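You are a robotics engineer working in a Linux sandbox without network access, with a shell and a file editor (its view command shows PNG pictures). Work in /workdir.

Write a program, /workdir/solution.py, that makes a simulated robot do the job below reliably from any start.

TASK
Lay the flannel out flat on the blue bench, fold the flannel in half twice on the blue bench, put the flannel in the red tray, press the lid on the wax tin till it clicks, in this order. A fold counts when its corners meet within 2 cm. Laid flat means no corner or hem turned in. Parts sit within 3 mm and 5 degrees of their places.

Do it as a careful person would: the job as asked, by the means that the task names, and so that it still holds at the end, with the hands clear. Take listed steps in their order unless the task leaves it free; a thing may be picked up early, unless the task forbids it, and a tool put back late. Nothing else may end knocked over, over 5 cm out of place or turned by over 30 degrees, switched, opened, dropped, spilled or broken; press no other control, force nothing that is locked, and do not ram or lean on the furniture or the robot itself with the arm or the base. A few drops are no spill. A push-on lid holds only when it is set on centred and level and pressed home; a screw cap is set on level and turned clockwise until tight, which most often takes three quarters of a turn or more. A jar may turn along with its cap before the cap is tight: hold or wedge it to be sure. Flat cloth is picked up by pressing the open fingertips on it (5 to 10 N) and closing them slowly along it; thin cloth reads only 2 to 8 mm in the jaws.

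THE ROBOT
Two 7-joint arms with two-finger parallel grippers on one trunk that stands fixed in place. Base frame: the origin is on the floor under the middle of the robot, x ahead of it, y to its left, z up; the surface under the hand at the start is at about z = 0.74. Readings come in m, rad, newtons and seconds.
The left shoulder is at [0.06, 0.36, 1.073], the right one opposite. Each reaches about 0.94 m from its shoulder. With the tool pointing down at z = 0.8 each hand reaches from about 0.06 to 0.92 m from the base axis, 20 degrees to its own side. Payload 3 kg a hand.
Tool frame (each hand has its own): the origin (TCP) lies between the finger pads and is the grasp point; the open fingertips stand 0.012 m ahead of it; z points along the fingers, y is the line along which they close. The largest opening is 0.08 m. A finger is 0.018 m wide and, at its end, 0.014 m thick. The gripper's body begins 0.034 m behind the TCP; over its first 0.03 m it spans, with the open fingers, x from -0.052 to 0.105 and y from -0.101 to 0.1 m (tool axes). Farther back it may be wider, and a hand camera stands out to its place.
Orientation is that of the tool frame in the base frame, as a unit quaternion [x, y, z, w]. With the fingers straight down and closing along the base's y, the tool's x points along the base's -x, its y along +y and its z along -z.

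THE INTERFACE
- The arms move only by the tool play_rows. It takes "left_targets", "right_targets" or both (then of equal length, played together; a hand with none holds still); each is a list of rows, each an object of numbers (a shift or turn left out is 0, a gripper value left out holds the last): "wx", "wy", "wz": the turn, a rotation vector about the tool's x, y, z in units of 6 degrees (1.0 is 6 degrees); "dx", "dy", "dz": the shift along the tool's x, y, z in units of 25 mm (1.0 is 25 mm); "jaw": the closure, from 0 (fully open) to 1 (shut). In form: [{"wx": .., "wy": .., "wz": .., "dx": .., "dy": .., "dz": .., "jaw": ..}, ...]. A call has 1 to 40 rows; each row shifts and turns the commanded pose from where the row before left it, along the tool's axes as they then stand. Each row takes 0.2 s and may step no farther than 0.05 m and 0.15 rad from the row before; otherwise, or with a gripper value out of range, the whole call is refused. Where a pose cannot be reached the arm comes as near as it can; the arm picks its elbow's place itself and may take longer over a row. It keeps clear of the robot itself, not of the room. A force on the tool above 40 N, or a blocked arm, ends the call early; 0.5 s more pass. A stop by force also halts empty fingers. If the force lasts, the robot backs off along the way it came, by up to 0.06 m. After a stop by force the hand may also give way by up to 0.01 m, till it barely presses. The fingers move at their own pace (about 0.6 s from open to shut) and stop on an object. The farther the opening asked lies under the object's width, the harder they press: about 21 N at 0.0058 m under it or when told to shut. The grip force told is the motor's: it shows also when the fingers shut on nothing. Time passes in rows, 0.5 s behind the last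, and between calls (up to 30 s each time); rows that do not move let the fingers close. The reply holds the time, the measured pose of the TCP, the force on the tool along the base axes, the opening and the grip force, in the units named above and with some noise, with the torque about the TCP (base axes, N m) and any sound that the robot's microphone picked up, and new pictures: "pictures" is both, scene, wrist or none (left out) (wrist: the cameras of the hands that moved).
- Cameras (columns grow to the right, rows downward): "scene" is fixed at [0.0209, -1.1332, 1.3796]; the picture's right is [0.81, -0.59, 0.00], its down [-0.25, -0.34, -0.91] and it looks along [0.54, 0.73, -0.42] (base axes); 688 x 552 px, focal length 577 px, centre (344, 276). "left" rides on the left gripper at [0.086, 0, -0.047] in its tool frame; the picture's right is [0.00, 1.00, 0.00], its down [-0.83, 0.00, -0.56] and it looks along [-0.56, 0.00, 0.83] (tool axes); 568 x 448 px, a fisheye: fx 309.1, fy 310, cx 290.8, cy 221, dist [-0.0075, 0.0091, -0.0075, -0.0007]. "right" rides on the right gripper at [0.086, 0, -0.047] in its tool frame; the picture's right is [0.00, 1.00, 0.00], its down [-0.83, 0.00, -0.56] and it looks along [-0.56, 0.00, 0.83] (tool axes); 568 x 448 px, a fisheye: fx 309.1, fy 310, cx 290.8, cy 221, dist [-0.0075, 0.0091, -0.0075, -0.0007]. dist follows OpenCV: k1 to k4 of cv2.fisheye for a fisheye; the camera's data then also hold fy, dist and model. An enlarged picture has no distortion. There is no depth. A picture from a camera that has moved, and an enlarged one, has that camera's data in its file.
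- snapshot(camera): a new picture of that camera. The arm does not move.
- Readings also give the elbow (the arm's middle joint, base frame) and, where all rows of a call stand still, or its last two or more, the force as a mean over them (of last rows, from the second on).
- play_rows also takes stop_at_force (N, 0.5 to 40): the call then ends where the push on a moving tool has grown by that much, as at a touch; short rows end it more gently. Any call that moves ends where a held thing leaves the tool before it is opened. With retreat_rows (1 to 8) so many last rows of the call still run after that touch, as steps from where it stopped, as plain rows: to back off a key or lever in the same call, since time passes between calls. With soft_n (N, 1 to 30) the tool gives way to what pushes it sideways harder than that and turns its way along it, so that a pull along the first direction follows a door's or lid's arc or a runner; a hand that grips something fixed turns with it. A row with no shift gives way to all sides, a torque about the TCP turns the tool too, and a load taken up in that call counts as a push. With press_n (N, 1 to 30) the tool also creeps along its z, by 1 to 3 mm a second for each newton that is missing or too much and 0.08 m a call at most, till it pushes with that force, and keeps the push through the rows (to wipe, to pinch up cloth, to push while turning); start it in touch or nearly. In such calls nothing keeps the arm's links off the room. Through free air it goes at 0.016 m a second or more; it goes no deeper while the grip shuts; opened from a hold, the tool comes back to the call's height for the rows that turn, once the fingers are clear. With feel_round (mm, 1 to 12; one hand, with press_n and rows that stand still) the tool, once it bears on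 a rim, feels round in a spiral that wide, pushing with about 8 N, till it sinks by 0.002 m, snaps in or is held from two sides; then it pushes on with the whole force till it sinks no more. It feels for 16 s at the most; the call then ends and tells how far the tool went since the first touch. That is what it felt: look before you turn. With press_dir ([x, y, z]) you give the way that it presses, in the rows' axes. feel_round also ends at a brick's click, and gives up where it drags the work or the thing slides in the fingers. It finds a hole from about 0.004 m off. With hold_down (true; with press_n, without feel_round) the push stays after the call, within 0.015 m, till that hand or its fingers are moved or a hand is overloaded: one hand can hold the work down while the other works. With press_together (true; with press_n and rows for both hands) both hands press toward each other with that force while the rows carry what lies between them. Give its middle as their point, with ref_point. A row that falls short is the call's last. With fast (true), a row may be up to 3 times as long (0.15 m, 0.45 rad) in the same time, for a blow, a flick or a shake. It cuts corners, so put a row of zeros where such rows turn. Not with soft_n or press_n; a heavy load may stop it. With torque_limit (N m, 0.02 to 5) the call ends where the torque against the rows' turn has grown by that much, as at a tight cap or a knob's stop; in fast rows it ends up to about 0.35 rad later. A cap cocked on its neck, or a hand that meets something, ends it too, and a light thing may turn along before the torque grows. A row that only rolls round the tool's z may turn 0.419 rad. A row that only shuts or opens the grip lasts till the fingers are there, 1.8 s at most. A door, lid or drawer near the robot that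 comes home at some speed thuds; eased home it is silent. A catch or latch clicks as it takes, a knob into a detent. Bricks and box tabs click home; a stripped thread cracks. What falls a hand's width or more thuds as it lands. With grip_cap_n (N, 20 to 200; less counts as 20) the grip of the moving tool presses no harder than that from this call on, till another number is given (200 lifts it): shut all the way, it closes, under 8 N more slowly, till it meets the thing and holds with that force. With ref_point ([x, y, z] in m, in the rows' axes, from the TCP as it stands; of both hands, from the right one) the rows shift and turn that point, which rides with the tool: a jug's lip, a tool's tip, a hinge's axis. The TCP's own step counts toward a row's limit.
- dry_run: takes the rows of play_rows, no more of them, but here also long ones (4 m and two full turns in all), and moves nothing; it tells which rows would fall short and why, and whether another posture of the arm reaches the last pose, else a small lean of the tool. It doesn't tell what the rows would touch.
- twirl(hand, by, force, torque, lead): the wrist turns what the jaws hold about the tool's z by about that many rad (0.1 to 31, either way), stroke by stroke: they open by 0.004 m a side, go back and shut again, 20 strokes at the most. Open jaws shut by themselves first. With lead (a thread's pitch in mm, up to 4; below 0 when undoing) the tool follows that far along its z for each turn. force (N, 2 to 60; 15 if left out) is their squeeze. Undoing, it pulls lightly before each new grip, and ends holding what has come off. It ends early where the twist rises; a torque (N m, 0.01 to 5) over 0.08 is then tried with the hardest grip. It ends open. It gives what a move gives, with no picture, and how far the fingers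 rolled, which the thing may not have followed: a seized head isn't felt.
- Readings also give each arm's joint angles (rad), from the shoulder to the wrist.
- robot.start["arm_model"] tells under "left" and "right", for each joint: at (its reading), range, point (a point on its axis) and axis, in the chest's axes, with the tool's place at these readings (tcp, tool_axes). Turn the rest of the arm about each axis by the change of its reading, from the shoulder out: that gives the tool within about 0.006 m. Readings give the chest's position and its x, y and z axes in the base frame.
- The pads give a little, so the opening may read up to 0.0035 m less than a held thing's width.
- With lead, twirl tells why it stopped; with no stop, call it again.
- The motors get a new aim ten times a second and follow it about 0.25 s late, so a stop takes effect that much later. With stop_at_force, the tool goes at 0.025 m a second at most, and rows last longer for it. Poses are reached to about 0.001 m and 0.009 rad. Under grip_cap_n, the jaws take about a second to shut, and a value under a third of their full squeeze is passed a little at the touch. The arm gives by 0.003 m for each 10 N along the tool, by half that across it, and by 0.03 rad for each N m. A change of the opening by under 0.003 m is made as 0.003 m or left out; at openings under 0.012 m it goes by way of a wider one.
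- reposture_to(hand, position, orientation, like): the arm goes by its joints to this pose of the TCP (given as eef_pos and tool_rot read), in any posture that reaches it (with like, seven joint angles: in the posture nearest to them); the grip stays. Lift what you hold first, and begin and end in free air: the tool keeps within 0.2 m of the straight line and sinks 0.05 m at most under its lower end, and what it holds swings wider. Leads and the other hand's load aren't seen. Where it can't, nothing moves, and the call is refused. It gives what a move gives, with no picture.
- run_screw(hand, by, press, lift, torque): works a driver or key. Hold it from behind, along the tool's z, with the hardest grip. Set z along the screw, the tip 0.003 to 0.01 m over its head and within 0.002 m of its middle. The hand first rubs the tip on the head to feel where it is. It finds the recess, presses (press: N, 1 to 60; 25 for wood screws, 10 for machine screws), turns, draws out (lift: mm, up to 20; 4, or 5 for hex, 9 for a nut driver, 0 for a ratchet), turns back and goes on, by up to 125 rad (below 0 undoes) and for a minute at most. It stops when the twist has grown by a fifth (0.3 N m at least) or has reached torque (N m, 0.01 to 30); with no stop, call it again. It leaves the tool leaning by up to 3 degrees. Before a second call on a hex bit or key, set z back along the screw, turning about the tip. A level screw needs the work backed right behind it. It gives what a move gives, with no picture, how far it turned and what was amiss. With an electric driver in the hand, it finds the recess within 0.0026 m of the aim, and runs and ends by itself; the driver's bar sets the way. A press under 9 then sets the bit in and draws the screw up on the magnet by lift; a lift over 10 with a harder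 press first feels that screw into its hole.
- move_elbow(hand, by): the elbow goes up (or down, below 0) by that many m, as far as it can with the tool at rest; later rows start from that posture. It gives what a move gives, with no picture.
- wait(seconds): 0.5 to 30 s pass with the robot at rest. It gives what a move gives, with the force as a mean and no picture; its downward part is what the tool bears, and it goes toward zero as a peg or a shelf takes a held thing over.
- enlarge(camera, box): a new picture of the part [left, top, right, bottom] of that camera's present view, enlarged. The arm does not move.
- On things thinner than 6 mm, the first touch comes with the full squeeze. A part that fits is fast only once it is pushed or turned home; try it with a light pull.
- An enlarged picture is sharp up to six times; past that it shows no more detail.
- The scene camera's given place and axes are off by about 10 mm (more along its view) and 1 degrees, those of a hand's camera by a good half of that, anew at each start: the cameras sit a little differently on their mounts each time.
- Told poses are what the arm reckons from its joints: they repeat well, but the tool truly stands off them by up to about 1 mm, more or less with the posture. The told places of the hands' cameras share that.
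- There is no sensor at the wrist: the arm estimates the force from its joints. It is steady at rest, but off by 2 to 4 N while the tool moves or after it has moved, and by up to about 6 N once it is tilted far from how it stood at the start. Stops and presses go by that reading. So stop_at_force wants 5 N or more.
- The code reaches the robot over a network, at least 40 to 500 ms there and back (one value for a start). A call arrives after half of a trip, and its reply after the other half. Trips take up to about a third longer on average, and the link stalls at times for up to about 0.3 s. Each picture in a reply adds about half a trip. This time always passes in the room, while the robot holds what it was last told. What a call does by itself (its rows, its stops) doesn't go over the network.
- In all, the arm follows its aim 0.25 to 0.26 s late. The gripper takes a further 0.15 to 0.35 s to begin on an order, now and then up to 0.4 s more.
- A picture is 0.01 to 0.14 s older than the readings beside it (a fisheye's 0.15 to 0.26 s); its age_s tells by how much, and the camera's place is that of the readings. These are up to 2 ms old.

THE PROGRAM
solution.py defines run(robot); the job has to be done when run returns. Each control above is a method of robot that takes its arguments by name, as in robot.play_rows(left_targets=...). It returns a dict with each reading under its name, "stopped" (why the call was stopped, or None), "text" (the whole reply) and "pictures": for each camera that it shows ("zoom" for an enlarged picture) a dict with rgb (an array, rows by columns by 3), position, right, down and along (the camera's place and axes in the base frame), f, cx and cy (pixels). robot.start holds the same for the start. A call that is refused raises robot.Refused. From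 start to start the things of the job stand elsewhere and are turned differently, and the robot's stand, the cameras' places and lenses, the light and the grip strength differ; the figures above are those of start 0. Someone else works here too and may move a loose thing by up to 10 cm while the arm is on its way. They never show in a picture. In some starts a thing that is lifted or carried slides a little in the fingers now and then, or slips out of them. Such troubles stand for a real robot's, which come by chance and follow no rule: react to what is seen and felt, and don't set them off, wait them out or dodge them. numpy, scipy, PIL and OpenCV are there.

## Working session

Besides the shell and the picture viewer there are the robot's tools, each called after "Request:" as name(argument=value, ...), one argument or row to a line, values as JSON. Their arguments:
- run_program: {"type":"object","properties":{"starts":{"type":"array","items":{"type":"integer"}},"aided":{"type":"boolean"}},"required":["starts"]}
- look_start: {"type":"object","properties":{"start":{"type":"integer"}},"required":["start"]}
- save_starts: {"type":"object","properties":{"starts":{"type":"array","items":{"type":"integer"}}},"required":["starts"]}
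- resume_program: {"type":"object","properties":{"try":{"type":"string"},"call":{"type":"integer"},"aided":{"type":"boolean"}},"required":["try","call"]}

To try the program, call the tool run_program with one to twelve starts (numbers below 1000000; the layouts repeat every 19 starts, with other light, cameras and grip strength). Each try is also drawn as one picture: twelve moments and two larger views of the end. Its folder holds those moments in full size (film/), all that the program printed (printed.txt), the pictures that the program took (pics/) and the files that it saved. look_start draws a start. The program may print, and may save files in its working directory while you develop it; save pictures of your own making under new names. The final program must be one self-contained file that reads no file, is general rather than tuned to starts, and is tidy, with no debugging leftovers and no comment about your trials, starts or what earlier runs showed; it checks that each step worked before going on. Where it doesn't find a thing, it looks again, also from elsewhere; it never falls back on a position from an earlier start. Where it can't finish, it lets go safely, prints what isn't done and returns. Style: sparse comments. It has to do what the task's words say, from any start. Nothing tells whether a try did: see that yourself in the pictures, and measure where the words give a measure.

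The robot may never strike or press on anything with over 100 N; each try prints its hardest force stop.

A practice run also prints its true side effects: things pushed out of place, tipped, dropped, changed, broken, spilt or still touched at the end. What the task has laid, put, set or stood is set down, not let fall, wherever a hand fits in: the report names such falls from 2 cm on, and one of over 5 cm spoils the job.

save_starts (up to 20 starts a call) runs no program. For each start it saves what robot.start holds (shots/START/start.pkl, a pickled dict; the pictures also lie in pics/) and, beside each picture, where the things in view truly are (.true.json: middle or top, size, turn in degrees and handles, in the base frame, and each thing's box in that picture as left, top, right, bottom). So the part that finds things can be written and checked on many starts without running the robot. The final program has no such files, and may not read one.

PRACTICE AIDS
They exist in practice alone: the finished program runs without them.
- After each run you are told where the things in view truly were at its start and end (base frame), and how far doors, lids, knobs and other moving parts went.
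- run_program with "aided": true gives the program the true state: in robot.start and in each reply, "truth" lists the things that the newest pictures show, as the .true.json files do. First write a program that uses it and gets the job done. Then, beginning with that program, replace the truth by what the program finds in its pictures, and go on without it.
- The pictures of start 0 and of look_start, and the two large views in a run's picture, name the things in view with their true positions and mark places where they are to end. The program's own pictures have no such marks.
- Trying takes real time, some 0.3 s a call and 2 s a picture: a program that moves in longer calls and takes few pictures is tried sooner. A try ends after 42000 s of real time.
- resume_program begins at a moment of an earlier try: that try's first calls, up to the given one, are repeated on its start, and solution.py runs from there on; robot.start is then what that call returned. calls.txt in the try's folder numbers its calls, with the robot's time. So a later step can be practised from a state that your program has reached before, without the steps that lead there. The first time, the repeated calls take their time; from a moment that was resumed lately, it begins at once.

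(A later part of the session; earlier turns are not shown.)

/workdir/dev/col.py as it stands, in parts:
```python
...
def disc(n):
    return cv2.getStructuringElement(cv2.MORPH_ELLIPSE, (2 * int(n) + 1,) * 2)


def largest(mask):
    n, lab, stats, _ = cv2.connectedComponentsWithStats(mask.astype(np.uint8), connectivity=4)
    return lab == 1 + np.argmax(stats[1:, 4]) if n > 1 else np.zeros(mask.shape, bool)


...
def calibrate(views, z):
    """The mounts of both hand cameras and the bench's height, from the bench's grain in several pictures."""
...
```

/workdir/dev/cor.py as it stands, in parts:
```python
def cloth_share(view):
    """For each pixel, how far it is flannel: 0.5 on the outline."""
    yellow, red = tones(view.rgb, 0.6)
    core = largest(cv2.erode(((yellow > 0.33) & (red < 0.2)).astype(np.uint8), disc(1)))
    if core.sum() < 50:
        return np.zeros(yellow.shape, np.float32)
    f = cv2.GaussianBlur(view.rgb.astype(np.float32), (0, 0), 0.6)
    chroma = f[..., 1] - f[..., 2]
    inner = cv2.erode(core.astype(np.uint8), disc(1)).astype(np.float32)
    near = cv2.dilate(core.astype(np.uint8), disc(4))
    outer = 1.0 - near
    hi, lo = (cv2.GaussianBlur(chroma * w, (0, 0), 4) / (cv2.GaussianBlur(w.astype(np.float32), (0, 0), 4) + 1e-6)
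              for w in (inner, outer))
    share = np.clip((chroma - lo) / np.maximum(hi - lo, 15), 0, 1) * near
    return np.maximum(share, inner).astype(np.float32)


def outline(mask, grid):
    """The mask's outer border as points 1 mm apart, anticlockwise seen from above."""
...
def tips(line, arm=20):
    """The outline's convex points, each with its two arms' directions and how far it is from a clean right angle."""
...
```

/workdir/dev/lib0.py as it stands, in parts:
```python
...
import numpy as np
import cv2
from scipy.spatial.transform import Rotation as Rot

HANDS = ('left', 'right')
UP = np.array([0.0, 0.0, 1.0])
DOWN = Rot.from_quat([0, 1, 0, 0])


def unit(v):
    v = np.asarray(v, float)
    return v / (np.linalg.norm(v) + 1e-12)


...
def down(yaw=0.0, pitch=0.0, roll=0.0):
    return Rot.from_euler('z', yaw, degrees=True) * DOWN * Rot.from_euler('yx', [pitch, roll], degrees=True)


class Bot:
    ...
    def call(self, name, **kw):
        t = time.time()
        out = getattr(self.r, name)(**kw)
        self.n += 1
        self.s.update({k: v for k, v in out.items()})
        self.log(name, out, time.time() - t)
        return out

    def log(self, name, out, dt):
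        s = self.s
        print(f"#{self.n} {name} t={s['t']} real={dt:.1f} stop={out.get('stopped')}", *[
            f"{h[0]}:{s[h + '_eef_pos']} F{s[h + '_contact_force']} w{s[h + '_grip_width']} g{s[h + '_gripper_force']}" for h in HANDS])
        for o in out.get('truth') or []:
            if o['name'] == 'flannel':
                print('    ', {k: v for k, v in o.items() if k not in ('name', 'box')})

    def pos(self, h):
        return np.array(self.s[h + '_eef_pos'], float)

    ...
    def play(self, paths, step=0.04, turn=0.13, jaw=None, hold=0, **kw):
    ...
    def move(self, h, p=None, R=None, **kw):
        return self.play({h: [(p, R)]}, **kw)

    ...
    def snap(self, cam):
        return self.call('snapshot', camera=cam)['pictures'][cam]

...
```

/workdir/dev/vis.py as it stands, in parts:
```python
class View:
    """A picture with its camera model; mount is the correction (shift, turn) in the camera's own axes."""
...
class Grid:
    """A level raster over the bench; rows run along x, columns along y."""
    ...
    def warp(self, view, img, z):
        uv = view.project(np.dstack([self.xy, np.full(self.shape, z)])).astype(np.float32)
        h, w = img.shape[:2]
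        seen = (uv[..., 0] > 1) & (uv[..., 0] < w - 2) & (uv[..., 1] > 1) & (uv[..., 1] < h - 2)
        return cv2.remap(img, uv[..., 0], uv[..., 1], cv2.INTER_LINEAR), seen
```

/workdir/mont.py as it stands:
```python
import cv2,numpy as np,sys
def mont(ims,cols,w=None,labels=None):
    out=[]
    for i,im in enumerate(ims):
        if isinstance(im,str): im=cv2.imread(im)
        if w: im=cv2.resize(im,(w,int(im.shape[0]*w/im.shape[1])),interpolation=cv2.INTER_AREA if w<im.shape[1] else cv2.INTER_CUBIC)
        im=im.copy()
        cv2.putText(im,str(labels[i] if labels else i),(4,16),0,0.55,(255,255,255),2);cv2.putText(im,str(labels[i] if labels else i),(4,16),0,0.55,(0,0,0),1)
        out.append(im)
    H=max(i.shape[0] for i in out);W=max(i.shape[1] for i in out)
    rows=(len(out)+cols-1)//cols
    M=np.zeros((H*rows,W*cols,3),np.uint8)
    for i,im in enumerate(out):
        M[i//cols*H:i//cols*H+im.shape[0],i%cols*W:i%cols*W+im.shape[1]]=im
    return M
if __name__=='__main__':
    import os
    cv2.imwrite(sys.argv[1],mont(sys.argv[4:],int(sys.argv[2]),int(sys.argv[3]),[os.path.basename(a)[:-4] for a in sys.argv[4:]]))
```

View /workdir/tmp/m.png

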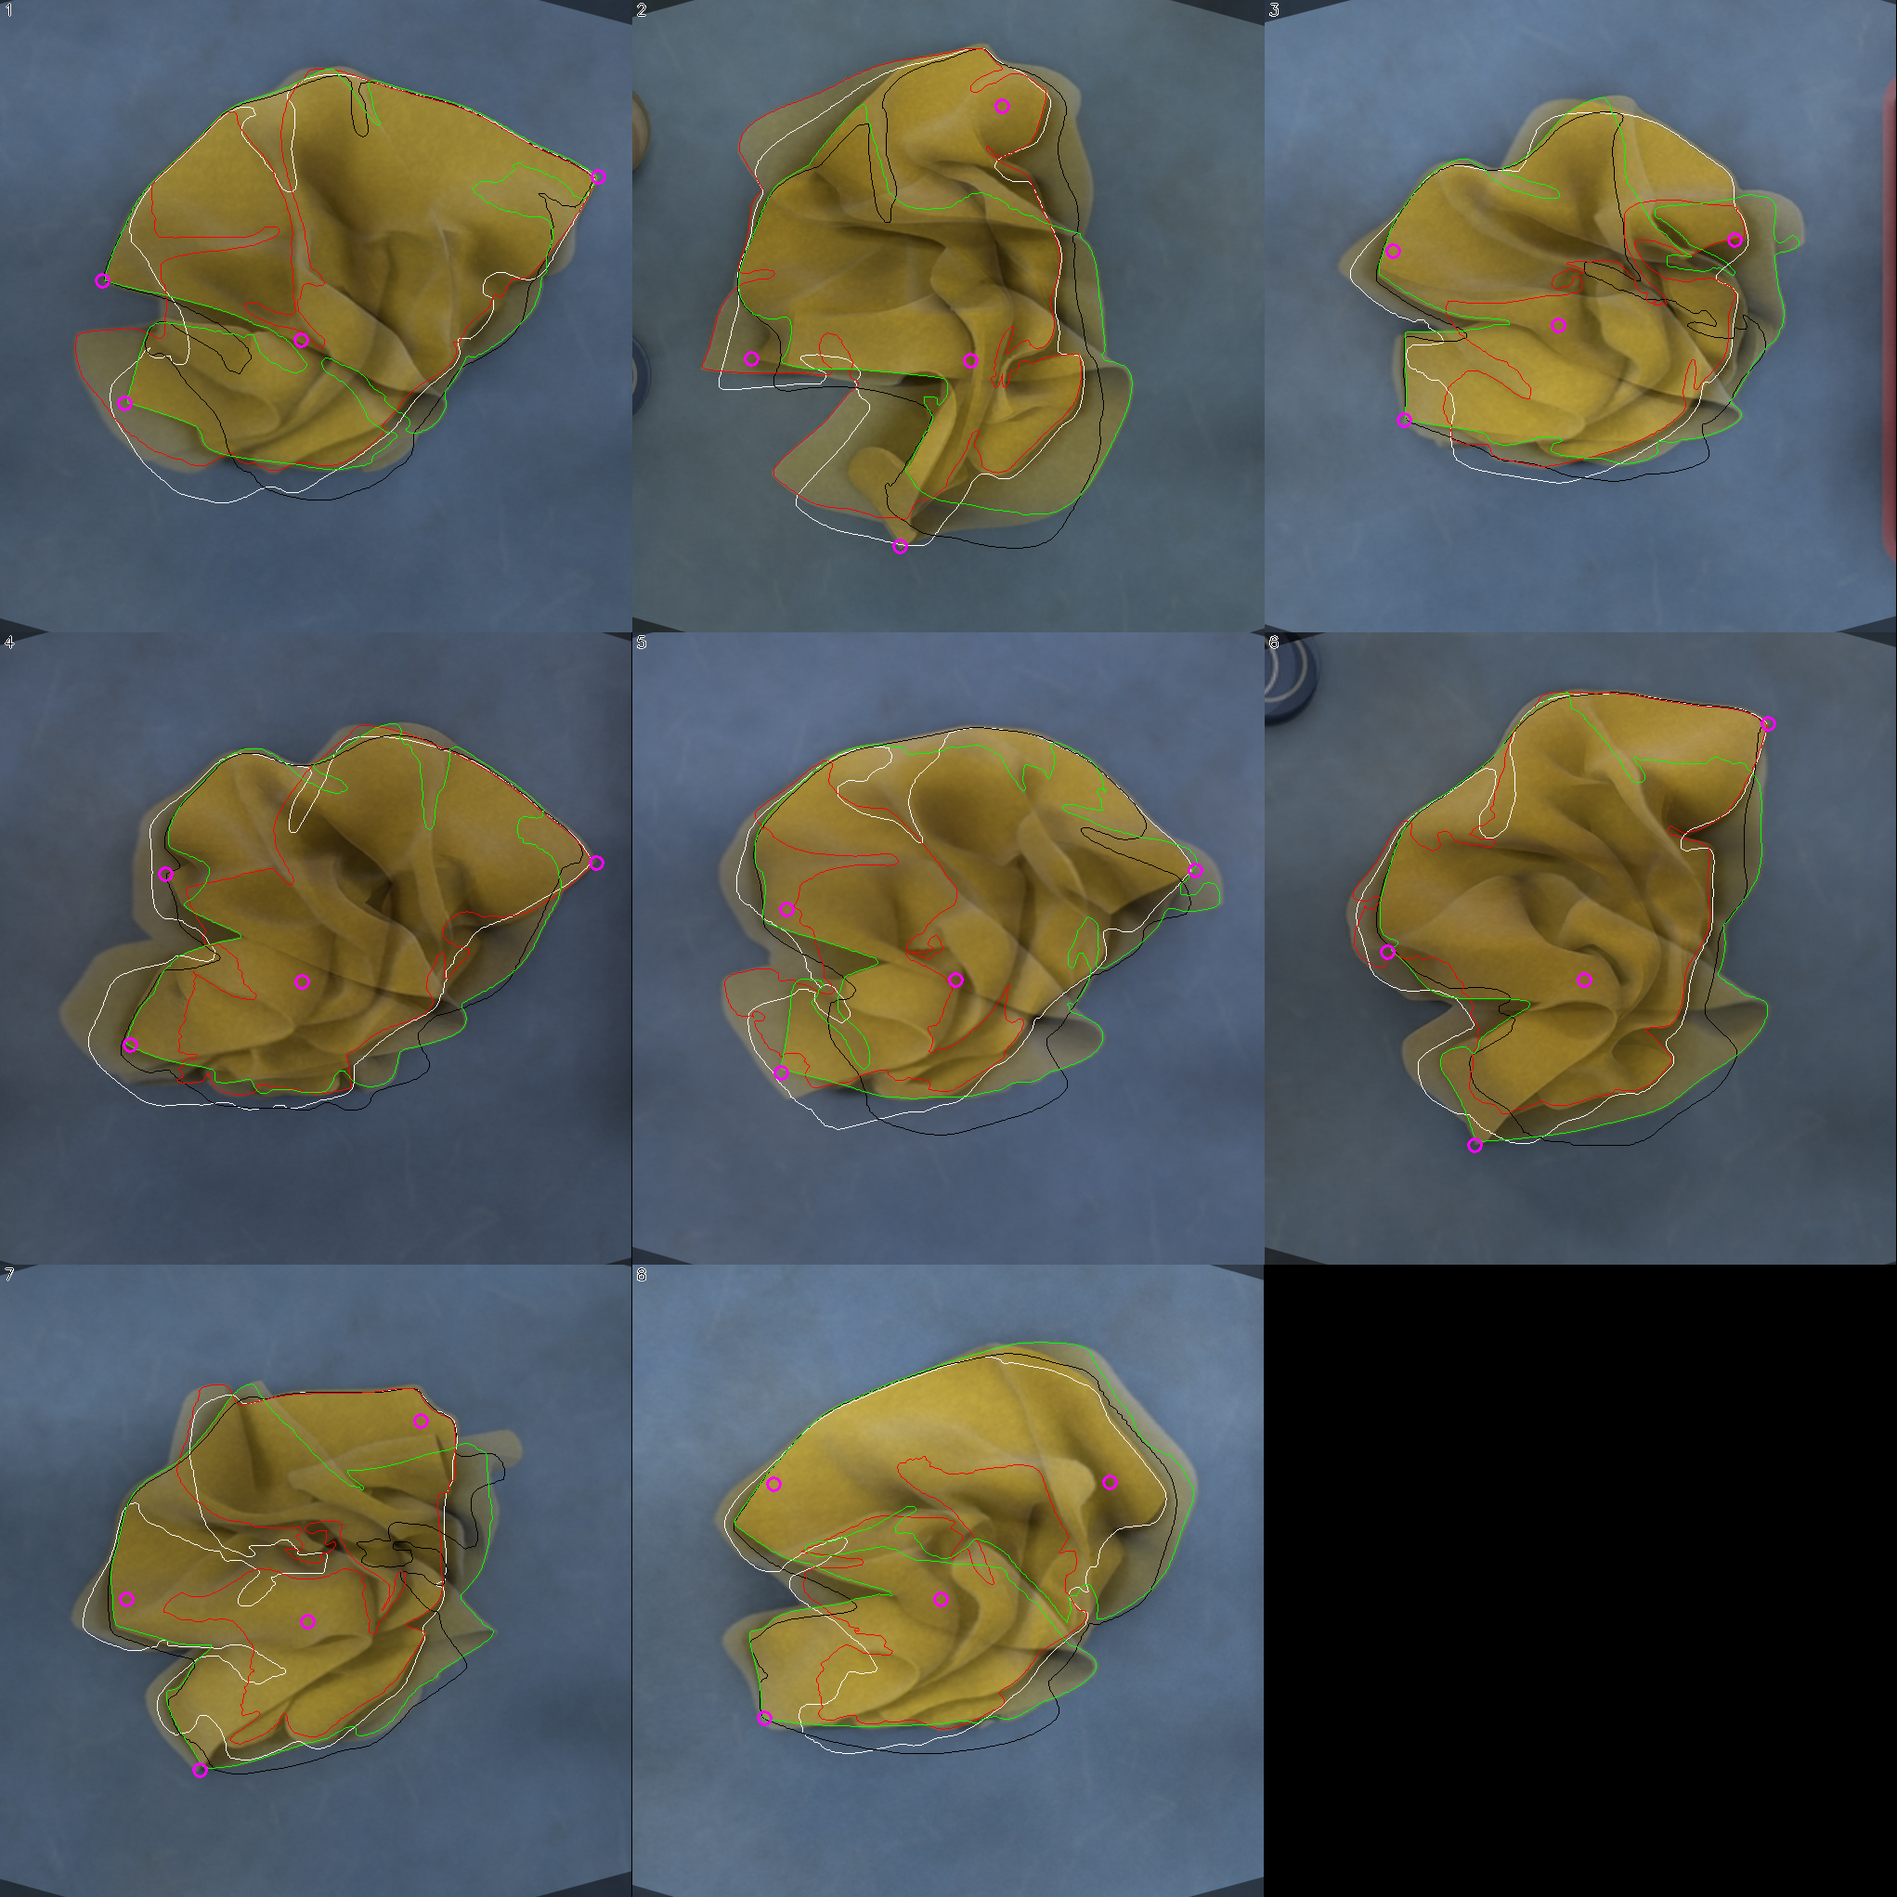

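```bash
cd /workdir/dev && python3 - <<'E'
s=open('cor.py').read()
s=s.replace("""    core = largest(cv2.erode(((yellow > 0.33) & (red < 0.2)).astype(np.uint8), disc(1)))
    if core.sum() < 50:
""","""    sure = largest((yellow > 0.33) & (red < 0.2))
    n, lab = cv2.connectedComponents(cv2.erode(((yellow > 0.14) & (red < 0.2)).astype(np.uint8), disc(1)), connectivity=4)
    core = (np.bincount(lab[sure], minlength=n) > 30)[lab] & (lab > 0)
    if core.sum() < 50:
""")
open('cor.py','w').write(s)
s=open('lib0.py').read()
s=s.replace("import cv2\n","import cv2\nimport pickle\nfrom scipy.optimize import least_squares\nfrom scipy.ndimage import gaussian_filter1d, maximum_filter1d\nLOG = open('log.txt', 'a')\ndef log(*a):\n    print(*a, file=LOG, flush=True)\nnp.set_printoptions(precision=4, suppress=True, linewidth=200)\n")
s=s.replace('print(f"#','log(f"#').replace("print('    ', {k: v for k, v in o.items() if k not in ('name', 'box')})","log('    ', o['own_corners'], o['lies_open'], o['top_z']); self.truth = o")
s=s.replace("stop={out.get('stopped')}","stop={str(out.get('stopped'))[:90]}")
open('lib0.py','w').write(s)
E
cat > ex.py <<'E'
def yaw_for(h, axis, pref=None):
    """Yaw that closes the jaws along axis."""
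    a = np.degrees(np.arctan2(axis[1], axis[0])) - 90
    pref = (-45 if h == 'left' else 45) if pref is None else pref
    return (a - pref + 90) % 180 - 90 + pref

def P(xy, z):
    return np.array([xy[0], xy[1], z])

def xpinch(b, spots, w=0.036, pics='wrist', z=0.76, n=6, force=7):
    j = 1 - w / 0.08
    b.play({h: [(P(p, 0.86), R), (P(p, z + 0.015), R)] for h, (p, R) in spots.items()}, jaw={h: j for h in spots}, step=0.05, turn=0.149, pictures=pics)
    b.play({h: [(P(p, z), R)] for h, (p, R) in spots.items()}, step=0.01)
    rows = [dict(jaw=j)] * 3 + [dict(jaw=float(v)) for v in np.linspace(j, 1, n + 1)[1:]] + [dict(jaw=1)]
    return b.call('play_rows', **{h + '_targets': rows for h in spots}, press_n=force, pictures=pics)

def survey(b, c, mo, sep=0.15, z=1.08):
    b.play({'left': [([c[0], c[1] + sep, z], down(-90))], 'right': [([c[0], c[1] - sep, z], down(90))]}, step=0.05, turn=0.149, hold=1)
    return [View(b.snap(h), h, mount=mo[h]) for h in HANDS]

def setup(b):
    tr = {o['name']: o for o in b.r.start['truth']}
    c = np.array(tr['flannel']['centre'])
    vs = [View(b.r.start['pictures'][h], h) for h in HANDS]
    b.play({'left': [([c[0] - 0.08, c[1] + 0.2, 1.1], down(0, 12))], 'right': [([c[0] - 0.08, c[1] - 0.2, 1.1], down(0, 12))]}, step=0.05, turn=0.149, hold=1)
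    vs += [View(b.snap(h), h) for h in HANDS]
    vs += survey(b, c, {h: None for h in HANDS})
    mo, z, good = calibrate(vs, 0.74)
    log('CAL', repr(mo), z, good)
    pickle.dump((mo, z), open('cal.pkl', 'wb'))
    return tr, mo, z
E
cat > e3.py <<'E'
def run(robot):
    b = Bot(robot)
    tr, mo, zv = setup(b)
    c = np.array(tr['flannel']['centre'])[:2]
    own = np.array(tr['flannel']['own_corners'])[:, :2]
    ylo = max(tr['wax tin']['centre'][1], tr['wax tin lid']['centre'][1]) + 0.03
    yhi = tr['red tray']['centre'][1] - 0.123
    yc = (ylo + yhi) / 2
    xw = tr['blue bench']['top'][0] - 0.3375 + 0.2
    out = unit(own[1] - c)
    b.move('left', [xw, 0.3, 1.05], down(-90), step=0.05)
    R = down(yaw_for('right', out))
    xpinch(b, {'right': (own[1] - out * 0.022, R)})
    b.play({'right': [(P(c, 1.0), None), ([xw, yhi - 0.06, 1.225], down(0))]}, hold=3, pictures='both')
    b.play({'right': [([xw, yhi - 0.16, 1.15], None), ([xw, yhi - 0.40, 0.90], None)]}, step=0.03, pictures='both')
    b.move('left', [xw, yhi - 0.06, 1.02], down(-90), hold=1)
    v = View(b.snap('left'), 'left', mount=mo['left'])
    g = Grid([xw - 0.25, yhi - 0.35], [xw + 0.25, yhi + 0.1], 0.0005)
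    line = outline(g.warp(v, cloth_share(v), zv + 0.002)[0] > 0.5, g)
    tip = line[line[:, 1].argmax()]
    out = unit(tip - line[np.linalg.norm(line - tip, axis=1) < 0.04].mean(0))
    log('tip', tip, out, [t for t in tips(line) if np.linalg.norm(t['p'] - tip) < 0.02])
    xpinch(b, {'left': (tip - out * 0.022, down(yaw_for('left', out, 0)))})
    x0 = xw - 0.12
    b.play({'left': [([x0, yc + 0.17, 1.02], down(0))], 'right': [([x0, yc - 0.17, 1.02], down(0))]}, pictures='both')
    for s in (0.18, 0.19):
        b.play({'left': [([x0, yc + s, 1.02], down(0))], 'right': [([x0, yc - s, 1.02], down(0))]}, step=0.01, hold=2, pictures='scene')
    s = 0.187
    b.play({'left': [([x0 + 0.1, yc + s, 0.92], None), ([x0 + 0.28, yc + s, 0.765], None)],
            'right': [([x0 + 0.1, yc - s, 0.92], None), ([x0 + 0.28, yc - s, 0.765], None)]}, step=0.03, pictures='both')
    b.call('play_rows', left_targets=[dict(jaw=0.4)], right_targets=[dict(jaw=0.4)])
    b.play({h: [(b.pos(h) + [0, 0, 0.1], None)] for h in HANDS})
    survey(b, [x0 + 0.17, yc], mo)
E
cat lib0.py vis.py col.py cor.py ex.py e3.py > ../solution.py; python3 t3.py | grep TRUE
```

```text
1 4 TRUE2 d1.3 ang 90 blunt 1.2 wavy 0.10
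1 4 TRUE3 d1.3 ang 90 blunt 1.2 wavy 0.11
1 5 TRUE2 d0.6 ang 85 blunt 1.0 wavy 0.09
1 5 TRUE1 d1.1 ang 91 blunt 0.7 wavy 0.05
1 5 TRUE3 d0.6 ang 93 blunt 1.1 wavy 0.11
2 5 TRUE2 d3.1 ang 75 blunt 0.1 wavy 0.85
2 5 TRUE1 d1.3 ang 106 blunt 0.7 wavy 0.05
3 4 TRUE1 d1.1 ang 132 blunt 0.3 wavy 0.40
3 5 TRUE1 d0.6 ang 98 blunt 0.7 wavy 0.13
4 4 TRUE3 d1.0 ang 94 blunt 1.3 wavy 0.23
4 5 TRUE2 d1.7 ang 104 blunt 0.1 wavy 1.39
4 5 TRUE1 d3.2 ang 92 blunt 1.3 wavy 0.16
4 5 TRUE3 d1.8 ang 90 blunt 1.8 wavy 0.22
5 4 TRUE3 d0.1 ang 80 blunt 1.7 wavy 0.16
5 5 TRUE1 d2.0 ang 94 blunt 0.5 wavy 0.08
6 4 TRUE1 d3.0 ang 76 blunt 1.9 wavy 0.54
6 4 TRUE3 d0.6 ang 95 blunt 1.4 wavy 0.25
6 5 TRUE1 d2.1 ang 107 blunt 0.7 wavy 0.10
6 5 TRUE3 d2.7 ang 104 blunt 0.7 wavy 0.51
7 4 TRUE1 d2.1 ang 81 blunt 1.8 wavy 0.29
7 5 TRUE1 d2.3 ang 117 blunt 0.8 wavy 0.15
8 5 TRUE1 d0.8 ang 103 blunt 0.5 wavy 0.10
```

Request:
run_program(
  starts=[1,3,5,6,7,8],
  aided=true,
)

```text
start 1: the program ran to its end; ended at 72 s after 26 calls; force stops 1, the hardest at 47 N; side effects: none; picture: runs/004_start1/film.png
truly, at the start (base frame, m): flannel middle [0.579, -0.124, 0.76], its own corners [[0.592, -0.132, 0.741], [0.626, -0.227, 0.741], [0.56, -0.239, 0.741], [0.504, 0.028, 0.741]], 33% lying open; blue bench top [0.698, -0.2, 0.74], turned -90.0 degrees; red tray top [0.55, 0.23, 0.744], turned -90.0 degrees; wax tin middle [0.432, -0.412, 0.753], turned 103.0 degrees; wax tin lid middle [0.542, -0.353, 0.746], turned -97.0 degrees; red tray middle [0.55, 0.23, 0.755], turned -90.0 degrees
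truly, at the end (base frame, m): flannel middle [0.55, -0.306, 0.755], its own corners [[0.446, -0.246, 0.771], [0.685, -0.314, 0.758], [0.615, -0.3, 0.741], [0.351, -0.384, 0.741]], 38% lying open; blue bench top [0.698, -0.2, 0.74], turned -90.0 degrees; red tray top [0.55, 0.23, 0.744], turned -90.0 degrees; wax tin middle [0.432, -0.412, 0.753], turned 103.0 degrees; wax tin lid middle [0.552, -0.35, 0.746], turned -98.0 degrees; red tray middle [0.55, 0.23, 0.755], turned -90.0 degrees

start 3: the program ran to its end; ended at 70 s after 26 calls; force stops 2, the hardest at 44 N; side effects: none; picture: runs/004_start3/film.png
truly, at the start (base frame, m): flannel middle [0.6, -0.114, 0.759], its own corners [[0.605, -0.126, 0.743], [0.656, -0.209, 0.741], [0.565, -0.215, 0.741], [0.559, -0.031, 0.741]], 27% lying open; blue bench top [0.748, -0.25, 0.74], turned -90.0 degrees; red tray top [0.6, 0.18, 0.744], turned -90.0 degrees; wax tin middle [0.599, -0.466, 0.753], turned -139.0 degrees; wax tin lid middle [0.77, -0.459, 0.746], turned 63.0 degrees; red tray middle [0.6, 0.18, 0.755], turned -90.0 degrees
truly, at the end (base frame, m): flannel middle [0.689, -0.143, 0.743], its own corners [[0.521, -0.311, 0.741], [0.849, -0.279, 0.741], [0.852, 0.013, 0.742], [0.558, 0.006, 0.754]], 91% lying open; blue bench top [0.748, -0.25, 0.74], turned -90.0 degrees; red tray top [0.6, 0.18, 0.744], turned -90.0 degrees; wax tin middle [0.599, -0.466, 0.753], turned -139.0 degrees; wax tin lid middle [0.77, -0.459, 0.746], turned 63.0 degrees; red tray middle [0.6, 0.18, 0.755], turned -90.0 degrees

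start 5: the program ran to its end; ended at 59 s after 26 calls; force stops 3, the hardest at 45 N; side effects: none; picture: runs/004_start5/film.png
truly, at the start (base frame, m): flannel middle [0.495, -0.135, 0.761], its own corners [[0.512, -0.131, 0.741], [0.562, -0.225, 0.741], [0.474, -0.222, 0.741], [0.453, -0.002, 0.741]], 30% lying open; blue bench top [0.648, -0.2, 0.74], turned -90.0 degrees; red tray top [0.5, 0.23, 0.744], turned -90.0 degrees; wax tin middle [0.737, -0.397, 0.753], turned -123.0 degrees; wax tin lid middle [0.394, -0.346, 0.746], turned -158.0 degrees; red tray middle [0.5, 0.23, 0.755], turned -90.0 degrees
truly, at the end (base frame, m): flannel middle [0.475, -0.008, 0.755], its own corners [[0.414, -0.19, 0.741], [0.49, -0.002, 0.749], [0.545, 0.123, 0.773], [0.451, 0.109, 0.754]], 28% lying open; blue bench top [0.648, -0.2, 0.74], turned -90.0 degrees; red tray top [0.5, 0.23, 0.744], turned -90.0 degrees; wax tin middle [0.737, -0.397, 0.753], turned -123.0 degrees; wax tin lid middle [0.394, -0.346, 0.746], turned -158.0 degrees; red tray middle [0.5, 0.23, 0.755], turned -90.0 degrees

start 6: the program ran to its end; ended at 76 s after 26 calls; force stops 0; side effects: none; picture: runs/004_start6/film.png
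truly, at the start (base frame, m): flannel middle [0.628, -0.106, 0.76], its own corners [[0.645, -0.104, 0.741], [0.734, -0.163, 0.741], [0.63, -0.21, 0.741], [0.507, -0.005, 0.741]], 31% lying open; blue bench top [0.698, -0.2, 0.74], turned -90.0 degrees; red tray top [0.55, 0.23, 0.744], turned -90.0 degrees; wax tin middle [0.466, -0.47, 0.753], turned -142.0 degrees; wax tin lid middle [0.48, -0.277, 0.746], turned -146.0 degrees; red tray middle [0.55, 0.23, 0.755], turned -90.0 degrees
truly, at the end (base frame, m): flannel middle [0.589, 0.085, 0.762], its own corners [[0.545, 0.073, 0.746], [0.553, -0.038, 0.767], [0.476, 0.19, 0.745], [0.741, 0.116, 0.741]], 29% lying open; blue bench top [0.698, -0.2, 0.74], turned -90.0 degrees; red tray top [0.55, 0.23, 0.744], turned -90.0 degrees; wax tin middle [0.466, -0.47, 0.753], turned -142.0 degrees; wax tin lid middle [0.48, -0.277, 0.746], turned -146.0 degrees; red tray middle [0.55, 0.23, 0.755], turned -90.0 degrees

start 7: the program ran to its end; ended at 63 s after 26 calls; force stops 0; side effects: none; picture: runs/004_start7/film.png
truly, at the start (base frame, m): flannel middle [0.502, -0.189, 0.758], its own corners [[0.524, -0.193, 0.741], [0.604, -0.251, 0.743], [0.512, -0.291, 0.741], [0.416, -0.132, 0.741]], 27% lying open; blue bench top [0.648, -0.2, 0.74], turned -90.0 degrees; red tray top [0.5, 0.23, 0.744], turned -90.0 degrees; wax tin middle [0.474, -0.463, 0.753], turned -138.0 degrees; wax tin lid middle [0.661, -0.418, 0.746], turned -74.0 degrees; red tray middle [0.5, 0.23, 0.755], turned -90.0 degrees
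truly, at the end (base frame, m): flannel middle [0.617, -0.164, 0.745], its own corners [[0.412, -0.175, 0.741], [0.665, -0.366, 0.741], [0.577, -0.107, 0.741], [0.652, 0.026, 0.75]], 67% lying open; blue bench top [0.648, -0.2, 0.74], turned -90.0 degrees; red tray top [0.5, 0.23, 0.744], turned -90.0 degrees; wax tin middle [0.474, -0.463, 0.753], turned -138.0 degrees; wax tin lid middle [0.661, -0.418, 0.746], turned -74.0 degrees; red tray middle [0.5, 0.23, 0.755], turned -90.0 degrees

start 8: the program ran to its end; ended at 55 s after 26 calls; force stops 0; side effects: none; picture: runs/004_start8/film.png
truly, at the start (base frame, m): flannel middle [0.601, -0.099, 0.759], its own corners [[0.611, -0.103, 0.741], [0.675, -0.198, 0.741], [0.549, -0.193, 0.741], [0.548, -0.012, 0.742]], 30% lying open; blue bench top [0.698, -0.2, 0.74], turned -90.0 degrees; red tray top [0.55, 0.23, 0.744], turned -90.0 degrees; wax tin middle [0.444, -0.372, 0.753], turned 120.0 degrees; wax tin lid middle [0.584, -0.392, 0.746], turned 40.0 degrees; red tray middle [0.55, 0.23, 0.755], turned -90.0 degrees
truly, at the end (base frame, m): flannel middle [0.697, -0.053, 0.749], its own corners [[0.51, -0.074, 0.741], [0.79, -0.247, 0.741], [0.622, -0.034, 0.741], [0.695, 0.114, 0.743]], 51% lying open; blue bench top [0.698, -0.2, 0.74], turned -90.0 degrees; red tray top [0.55, 0.23, 0.744], turned -90.0 degrees; wax tin middle [0.444, -0.372, 0.753], turned 120.0 degrees; wax tin lid middle [0.584, -0.392, 0.746], turned 40.0 degrees; red tray middle [0.55, 0.23, 0.755], turned -90.0 degrees
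```

```bash
cd /workdir; ls runs/004_start1/pics/*.png | xargs -n1 basename | tr '\n' ' '; cut -c1-190 runs/004_start1/log.txt | tail -n +14
```

```text
000_left.png 000_right.png 000_scene.png 002_left.png 003_right.png 006_left.png 007_right.png 010_right.png 012_right.png 014_right.png 014_scene.png 015_right.png 015_scene.png 017_left.png 018_left.png 021_left.png 023_left.png 023_right.png 023_scene.png 024_scene.png 025_scene.png 026_left.png 026_right.png 026_scene.png 031_left.png 032_right.png #7 play_rows t=10.6 real=9.2 stop=None l:[0.5595, 0.2994, 1.05] F[-0.4, -2.1, -0.1] w0.08 g0.2 r:[0.5795, -0.2741, 1.08] F[-1.3, 0.4, 0.4] w0.08 g0.1
     [[0.592, -0.132, 0.741], [0.626, -0.227, 0.741], [0.56, -0.239, 0.741], [0.504, 0.028, 0.741]] 0.33 0.801
#8 play_rows t=13.2 real=10.1 stop=None l:[0.5592, 0.2994, 1.0501] F[-1.2, -2.5, 1.1] w0.08 g0.0 r:[0.6181, -0.207, 0.7753] F[-1.1, -0.1, 2.1] w0.0361 g0.0
     [[0.591, -0.131, 0.741], [0.613, -0.242, 0.741], [0.558, -0.243, 0.741], [0.504, 0.028, 0.741]] 0.34 0.801
#9 play_rows t=14.5 real=12.4 stop=None l:[0.5592, 0.2995, 1.05] F[-1.0, -1.6, 1.0] w0.08 g0.1 r:[0.6164, -0.207, 0.7609] F[0.5, -0.7, 2.9] w0.0361 g0.1
     [[0.591, -0.13, 0.741], [0.598, -0.243, 0.741], [0.554, -0.249, 0.741], [0.503, 0.029, 0.741]] 0.35 0.801
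#10 play_rows t=28.4 real=127.8 stop=None l:[0.5591, 0.2995, 1.0501] F[-1.9, -1.7, 1.8] w0.08 g0.1 r:[0.617, -0.2068, 0.7576] F[-1.2, 0.0, 6.9] w0.0021 g37.0
     [[0.593, -0.134, 0.741], [0.605, -0.244, 0.741], [0.546, -0.258, 0.744], [0.502, 0.029, 0.741]] 0.36 0.802
#11 play_rows t=32.8 real=34.7 stop=None l:[0.5592, 0.2992, 1.0501] F[-1.0, -1.8, 0.9] w0.08 g0.2 r:[0.5609, 0.0469, 1.2216] F[-1.0, -1.2, 0.0] w0.0021 g37.4
     [[0.505, 0.057, 0.909], [0.563, 0.014, 1.192], [0.546, 0.029, 0.975], [0.605, -0.008, 0.799]] 0.14 1.222
#12 play_rows t=37.0 real=36.5 stop=None l:[0.5591, 0.2994, 1.0501] F[-1.1, -2.3, 1.2] w0.08 g0.0 r:[0.5593, -0.2931, 0.8981] F[-0.5, -0.2, -0.4] w0.0021 g36.7
     [[0.52, -0.089, 0.742], [0.561, -0.319, 0.858], [0.559, -0.153, 0.744], [0.587, -0.101, 0.745]] 0.21 0.899
#13 play_rows t=40.2 real=23.2 stop=None l:[0.5602, 0.0481, 1.0195] F[-1.2, -1.5, -0.7] w0.08 g0.1 r:[0.5596, -0.2931, 0.8983] F[0.1, -0.3, 0.3] w0.0021 g37.4
     [[0.52, -0.089, 0.742], [0.561, -0.319, 0.858], [0.559, -0.153, 0.744], [0.587, -0.101, 0.745]] 0.21 0.899
#14 snapshot t=40.2 real=2.9 stop=None l:[0.5602, 0.0481, 1.0195] F[-1.2, -1.5, -0.7] w0.08 g0.1 r:[0.5596, -0.2931, 0.8983] F[0.1, -0.3, 0.3] w0.0021 g37.4
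     [[0.52, -0.089, 0.742], [0.561, -0.319, 0.858], [0.559, -0.153, 0.744], [0.587, -0.101, 0.745]] 0.21 0.899
tip [ 0.5482 -0.0855] [0.2131 0.977 ] [{'p': array([ 0.553 , -0.0852]), 'arms': array([[ 0.5024, -0.8646],
       [-0.9957, -0.093 ]]), 'angle': np.float64(114.82737870655582), 'blunt': np.float64(0.0013010910870158746), 'wavy': np.float64(0.00019050259112212556), 'at': np.int64(472)}]
#15 play_rows t=43.8 real=25.3 stop=None l:[0.543, -0.1072, 0.7756] F[-2.1, -0.5, -0.3] w0.0361 g0.0 r:[0.5597, -0.2931, 0.8983] F[-0.9, -0.2, 0.2] w0.0021 g36.8
     [[0.524, -0.082, 0.747], [0.561, -0.319, 0.858], [0.559, -0.153, 0.743], [0.587, -0.101, 0.745]] 0.22 0.899
#16 play_rows t=44.9 real=9.3 stop=None l:[0.5435, -0.1073, 0.7603] F[-1.0, -1.4, 0.3] w0.0361 g0.0 r:[0.5596, -0.2931, 0.8984] F[-1.0, -0.2, 0.3] w0.0021 g36.6
     [[0.526, -0.08, 0.741], [0.561, -0.32, 0.859], [0.559, -0.153, 0.743], [0.587, -0.101, 0.745]] 0.22 0.899
#17 play_rows t=55.4 real=78.0 stop=None l:[0.5447, -0.1079, 0.7572] F[0.3, -2.8, 6.9] w0.0063 g17.0 r:[0.5596, -0.2931, 0.8984] F[-1.0, -0.2, 0.3] w0.0021 g36.8
     [[0.529, -0.081, 0.741], [0.561, -0.319, 0.858], [0.563, -0.14, 0.743], [0.597, -0.093, 0.746]] 0.22 0.899
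#18 play_rows t=58.0 real=20.5 stop=stopped in row 9 (left hand): the force on the tool passed its limit at 47 N (the readings l:[0.4445, 0.0348, 0.9967] F[0.7, -4.8, -0.2] w0.0 g28.6 r:[0.4
     [[0.437, -0.284, 0.741], [0.444, -0.281, 0.957], [0.569, -0.301, 0.744], [0.343, -0.378, 0.691]] 0.21 1.002
#19 play_rows t=60.4 real=15.7 stop=None l:[0.4401, 0.0691, 1.0186] F[-0.2, -1.1, 0.5] w0.0 g28.7 r:[0.4412, -0.2889, 1.0201] F[-1.3, -0.7, 0.0] w0.0021 g36.7
     [[0.423, -0.251, 0.741], [0.434, -0.302, 0.967], [0.562, -0.286, 0.752], [0.33, -0.359, 0.683]] 0.19 1.013
#20 play_rows t=61.9 real=9.4 stop=None l:[0.4409, 0.0817, 1.0198] F[-0.2, -2.4, 0.5] w0.0 g28.3 r:[0.4407, -0.2989, 1.0197] F[-0.2, 0.2, 0.1] w0.0021 g37.1
     [[0.423, -0.251, 0.741], [0.433, -0.31, 0.966], [0.562, -0.286, 0.753], [0.33, -0.359, 0.683]] 0.19 1.013
#21 play_rows t=65.4 real=26.1 stop=None l:[0.7207, 0.0811, 0.7656] F[-0.7, -2.7, 1.2] w0.0 g29.1 r:[0.7212, -0.2942, 0.7661] F[-1.0, -0.5, 0.8] w0.0021 g37.1
     [[0.446, -0.246, 0.77], [0.693, -0.315, 0.76], [0.615, -0.3, 0.741], [0.351, -0.384, 0.741]] 0.38 0.79
#22 play_rows t=67.3 real=14.4 stop=None l:[0.7213, 0.0803, 0.7659] F[0.0, -2.8, 1.5] w0.0477 g0.0 r:[0.7211, -0.2943, 0.7661] F[-0.7, -0.2, 0.7] w0.0479 g0.0
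     [[0.446, -0.246, 0.771], [0.692, -0.329, 0.763], [0.615, -0.3, 0.741], [0.351, -0.384, 0.741]] 0.38 0.788
#23 play_rows t=68.6 real=7.7 stop=None l:[0.7205, 0.0806, 0.8654] F[-1.6, -1.3, -1.3] w0.0477 g0.0 r:[0.7204, -0.2949, 0.8657] F[-1.2, 0.0, 0.0] w0.0479 g0.0
     [[0.446, -0.246, 0.771], [0.685, -0.314, 0.758], [0.615, -0.3, 0.741], [0.351, -0.384, 0.741]] 0.38 0.788
#24 play_rows t=71.8 real=5.3 stop=None l:[0.6098, 0.0415, 1.0802] F[-2.2, -1.9, 0.3] w0.0477 g0.0 r:[0.6102, -0.2585, 1.0796] F[-2.0, -0.4, 0.2] w0.0479 g0.1
     [[0.446, -0.246, 0.771], [0.685, -0.314, 0.758], [0.615, -0.3, 0.741], [0.351, -0.384, 0.741]] 0.38 0.788
#25 snapshot t=71.8 real=1.9 stop=None l:[0.6098, 0.0415, 1.0802] F[-2.2, -1.9, 0.3] w0.0477 g0.0 r:[0.6102, -0.2585, 1.0796] F[-2.0, -0.4, 0.2] w0.0479 g0.1
     [[0.446, -0.246, 0.771], [0.685, -0.314, 0.758], [0.615, -0.3, 0.741], [0.351, -0.384, 0.741]] 0.38 0.788
#26 snapshot t=71.8 real=1.5 stop=None l:[0.6098, 0.0415, 1.0802] F[-2.2, -1.9, 0.3] w0.0477 g0.0 r:[0.6102, -0.2585, 1.0796] F[-2.0, -0.4, 0.2] w0.0479 g0.1
     [[0.446, -0.246, 0.771], [0.685, -0.314, 0.758], [0.615, -0.3, 0.741], [0.351, -0.384, 0.741]] 0.38 0.788
```

```bash
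cd /workdir; python3 - <<'E'
from mont import *
import glob
ims=[];lab=[]
for s in (1,3,5,6,7,8):
    f=sorted(glob.glob(f'runs/004_start{s}/pics/*.png'))
    L=[x for x in f if 'left' in x]; R=[x for x in f if 'right' in x]; S=[x for x in f if 'scene' in x]
    for x in (R[4],S[1],L[3],L[5],S[5],L[-1]):
        im=cv2.imread(x); ims.append(im); lab.append(f'{s} '+x[-13:-4])
cv2.imwrite('tmp/m.png',mont(ims,6,330,lab))
E
grep -h "stop=stopped" runs/004_start*/log.txt | cut -c1-250
```

```text
#18 play_rows t=58.0 real=20.5 stop=stopped in row 9 (left hand): the force on the tool passed its limit at 47 N (the readings l:[0.4445, 0.0348, 0.9967] F[0.7, -4.8, -0.2] w0.0 g28.6 r:[0.4507, -0.2661, 1.0096] F[-0.6, 0.7, 0.4] w0.0021 g37.2
#15 play_rows t=39.1 real=23.8 stop=stopped in row 10 (right hand): the force on the tool passed its limit at 40 N (the readin l:[0.6296, -0.1493, 0.8878] F[0.4, -0.7, -0.7] w0.0358 g0.0 r:[0.6102, -0.3449, 0.9012] F[0.5, -0.1, -0.8] w0.0027 g24.0
#20 play_rows t=56.9 real=10.4 stop=stopped in row 3 (right hand): the force on the tool passed its limit at 44 N (the reading l:[0.4862, -0.012, 1.0232] F[0.7, -21.8, -0.9] w0.0019 g24.2 r:[0.4898, -0.3604, 1.0205] F[-1.0, 22.9, -0.3] w0.0022 g24.1
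#19 play_rows t=47.4 real=11.9 stop=stopped in row 3 (right hand): the force on the tool passed its limit at 44 N (the reading l:[0.389, 0.0595, 1.0235] F[1.5, -21.9, -1.3] w0.0024 g34.0 r:[0.3891, -0.2701, 1.0218] F[-3.0, 22.6, 0.0] w0.0024 g34.0
#20 play_rows t=48.7 real=9.3 stop=stopped in row 3 (left hand): the force on the tool passed its limit at 45 N (the readings l:[0.3892, 0.0644, 1.0245] F[-1.1, -17.3, -1.1] w0.0019 g32.8 r:[0.3883, -0.2753, 1.0217] F[-3.2, 17.0, -0.3] w0.0024 g33.6
#21 play_rows t=50.6 real=15.9 stop=stopped in row 6 (left hand): the force on the tool passed its limit at 40 N (the readings l:[0.4856, 0.0663, 0.9288] F[2.2, -18.2, -2.2] w0.0019 g32.5 r:[0.4878, -0.2766, 0.9263] F[-1.0, 20.7, -2.1] w0.0024 g34.1
```

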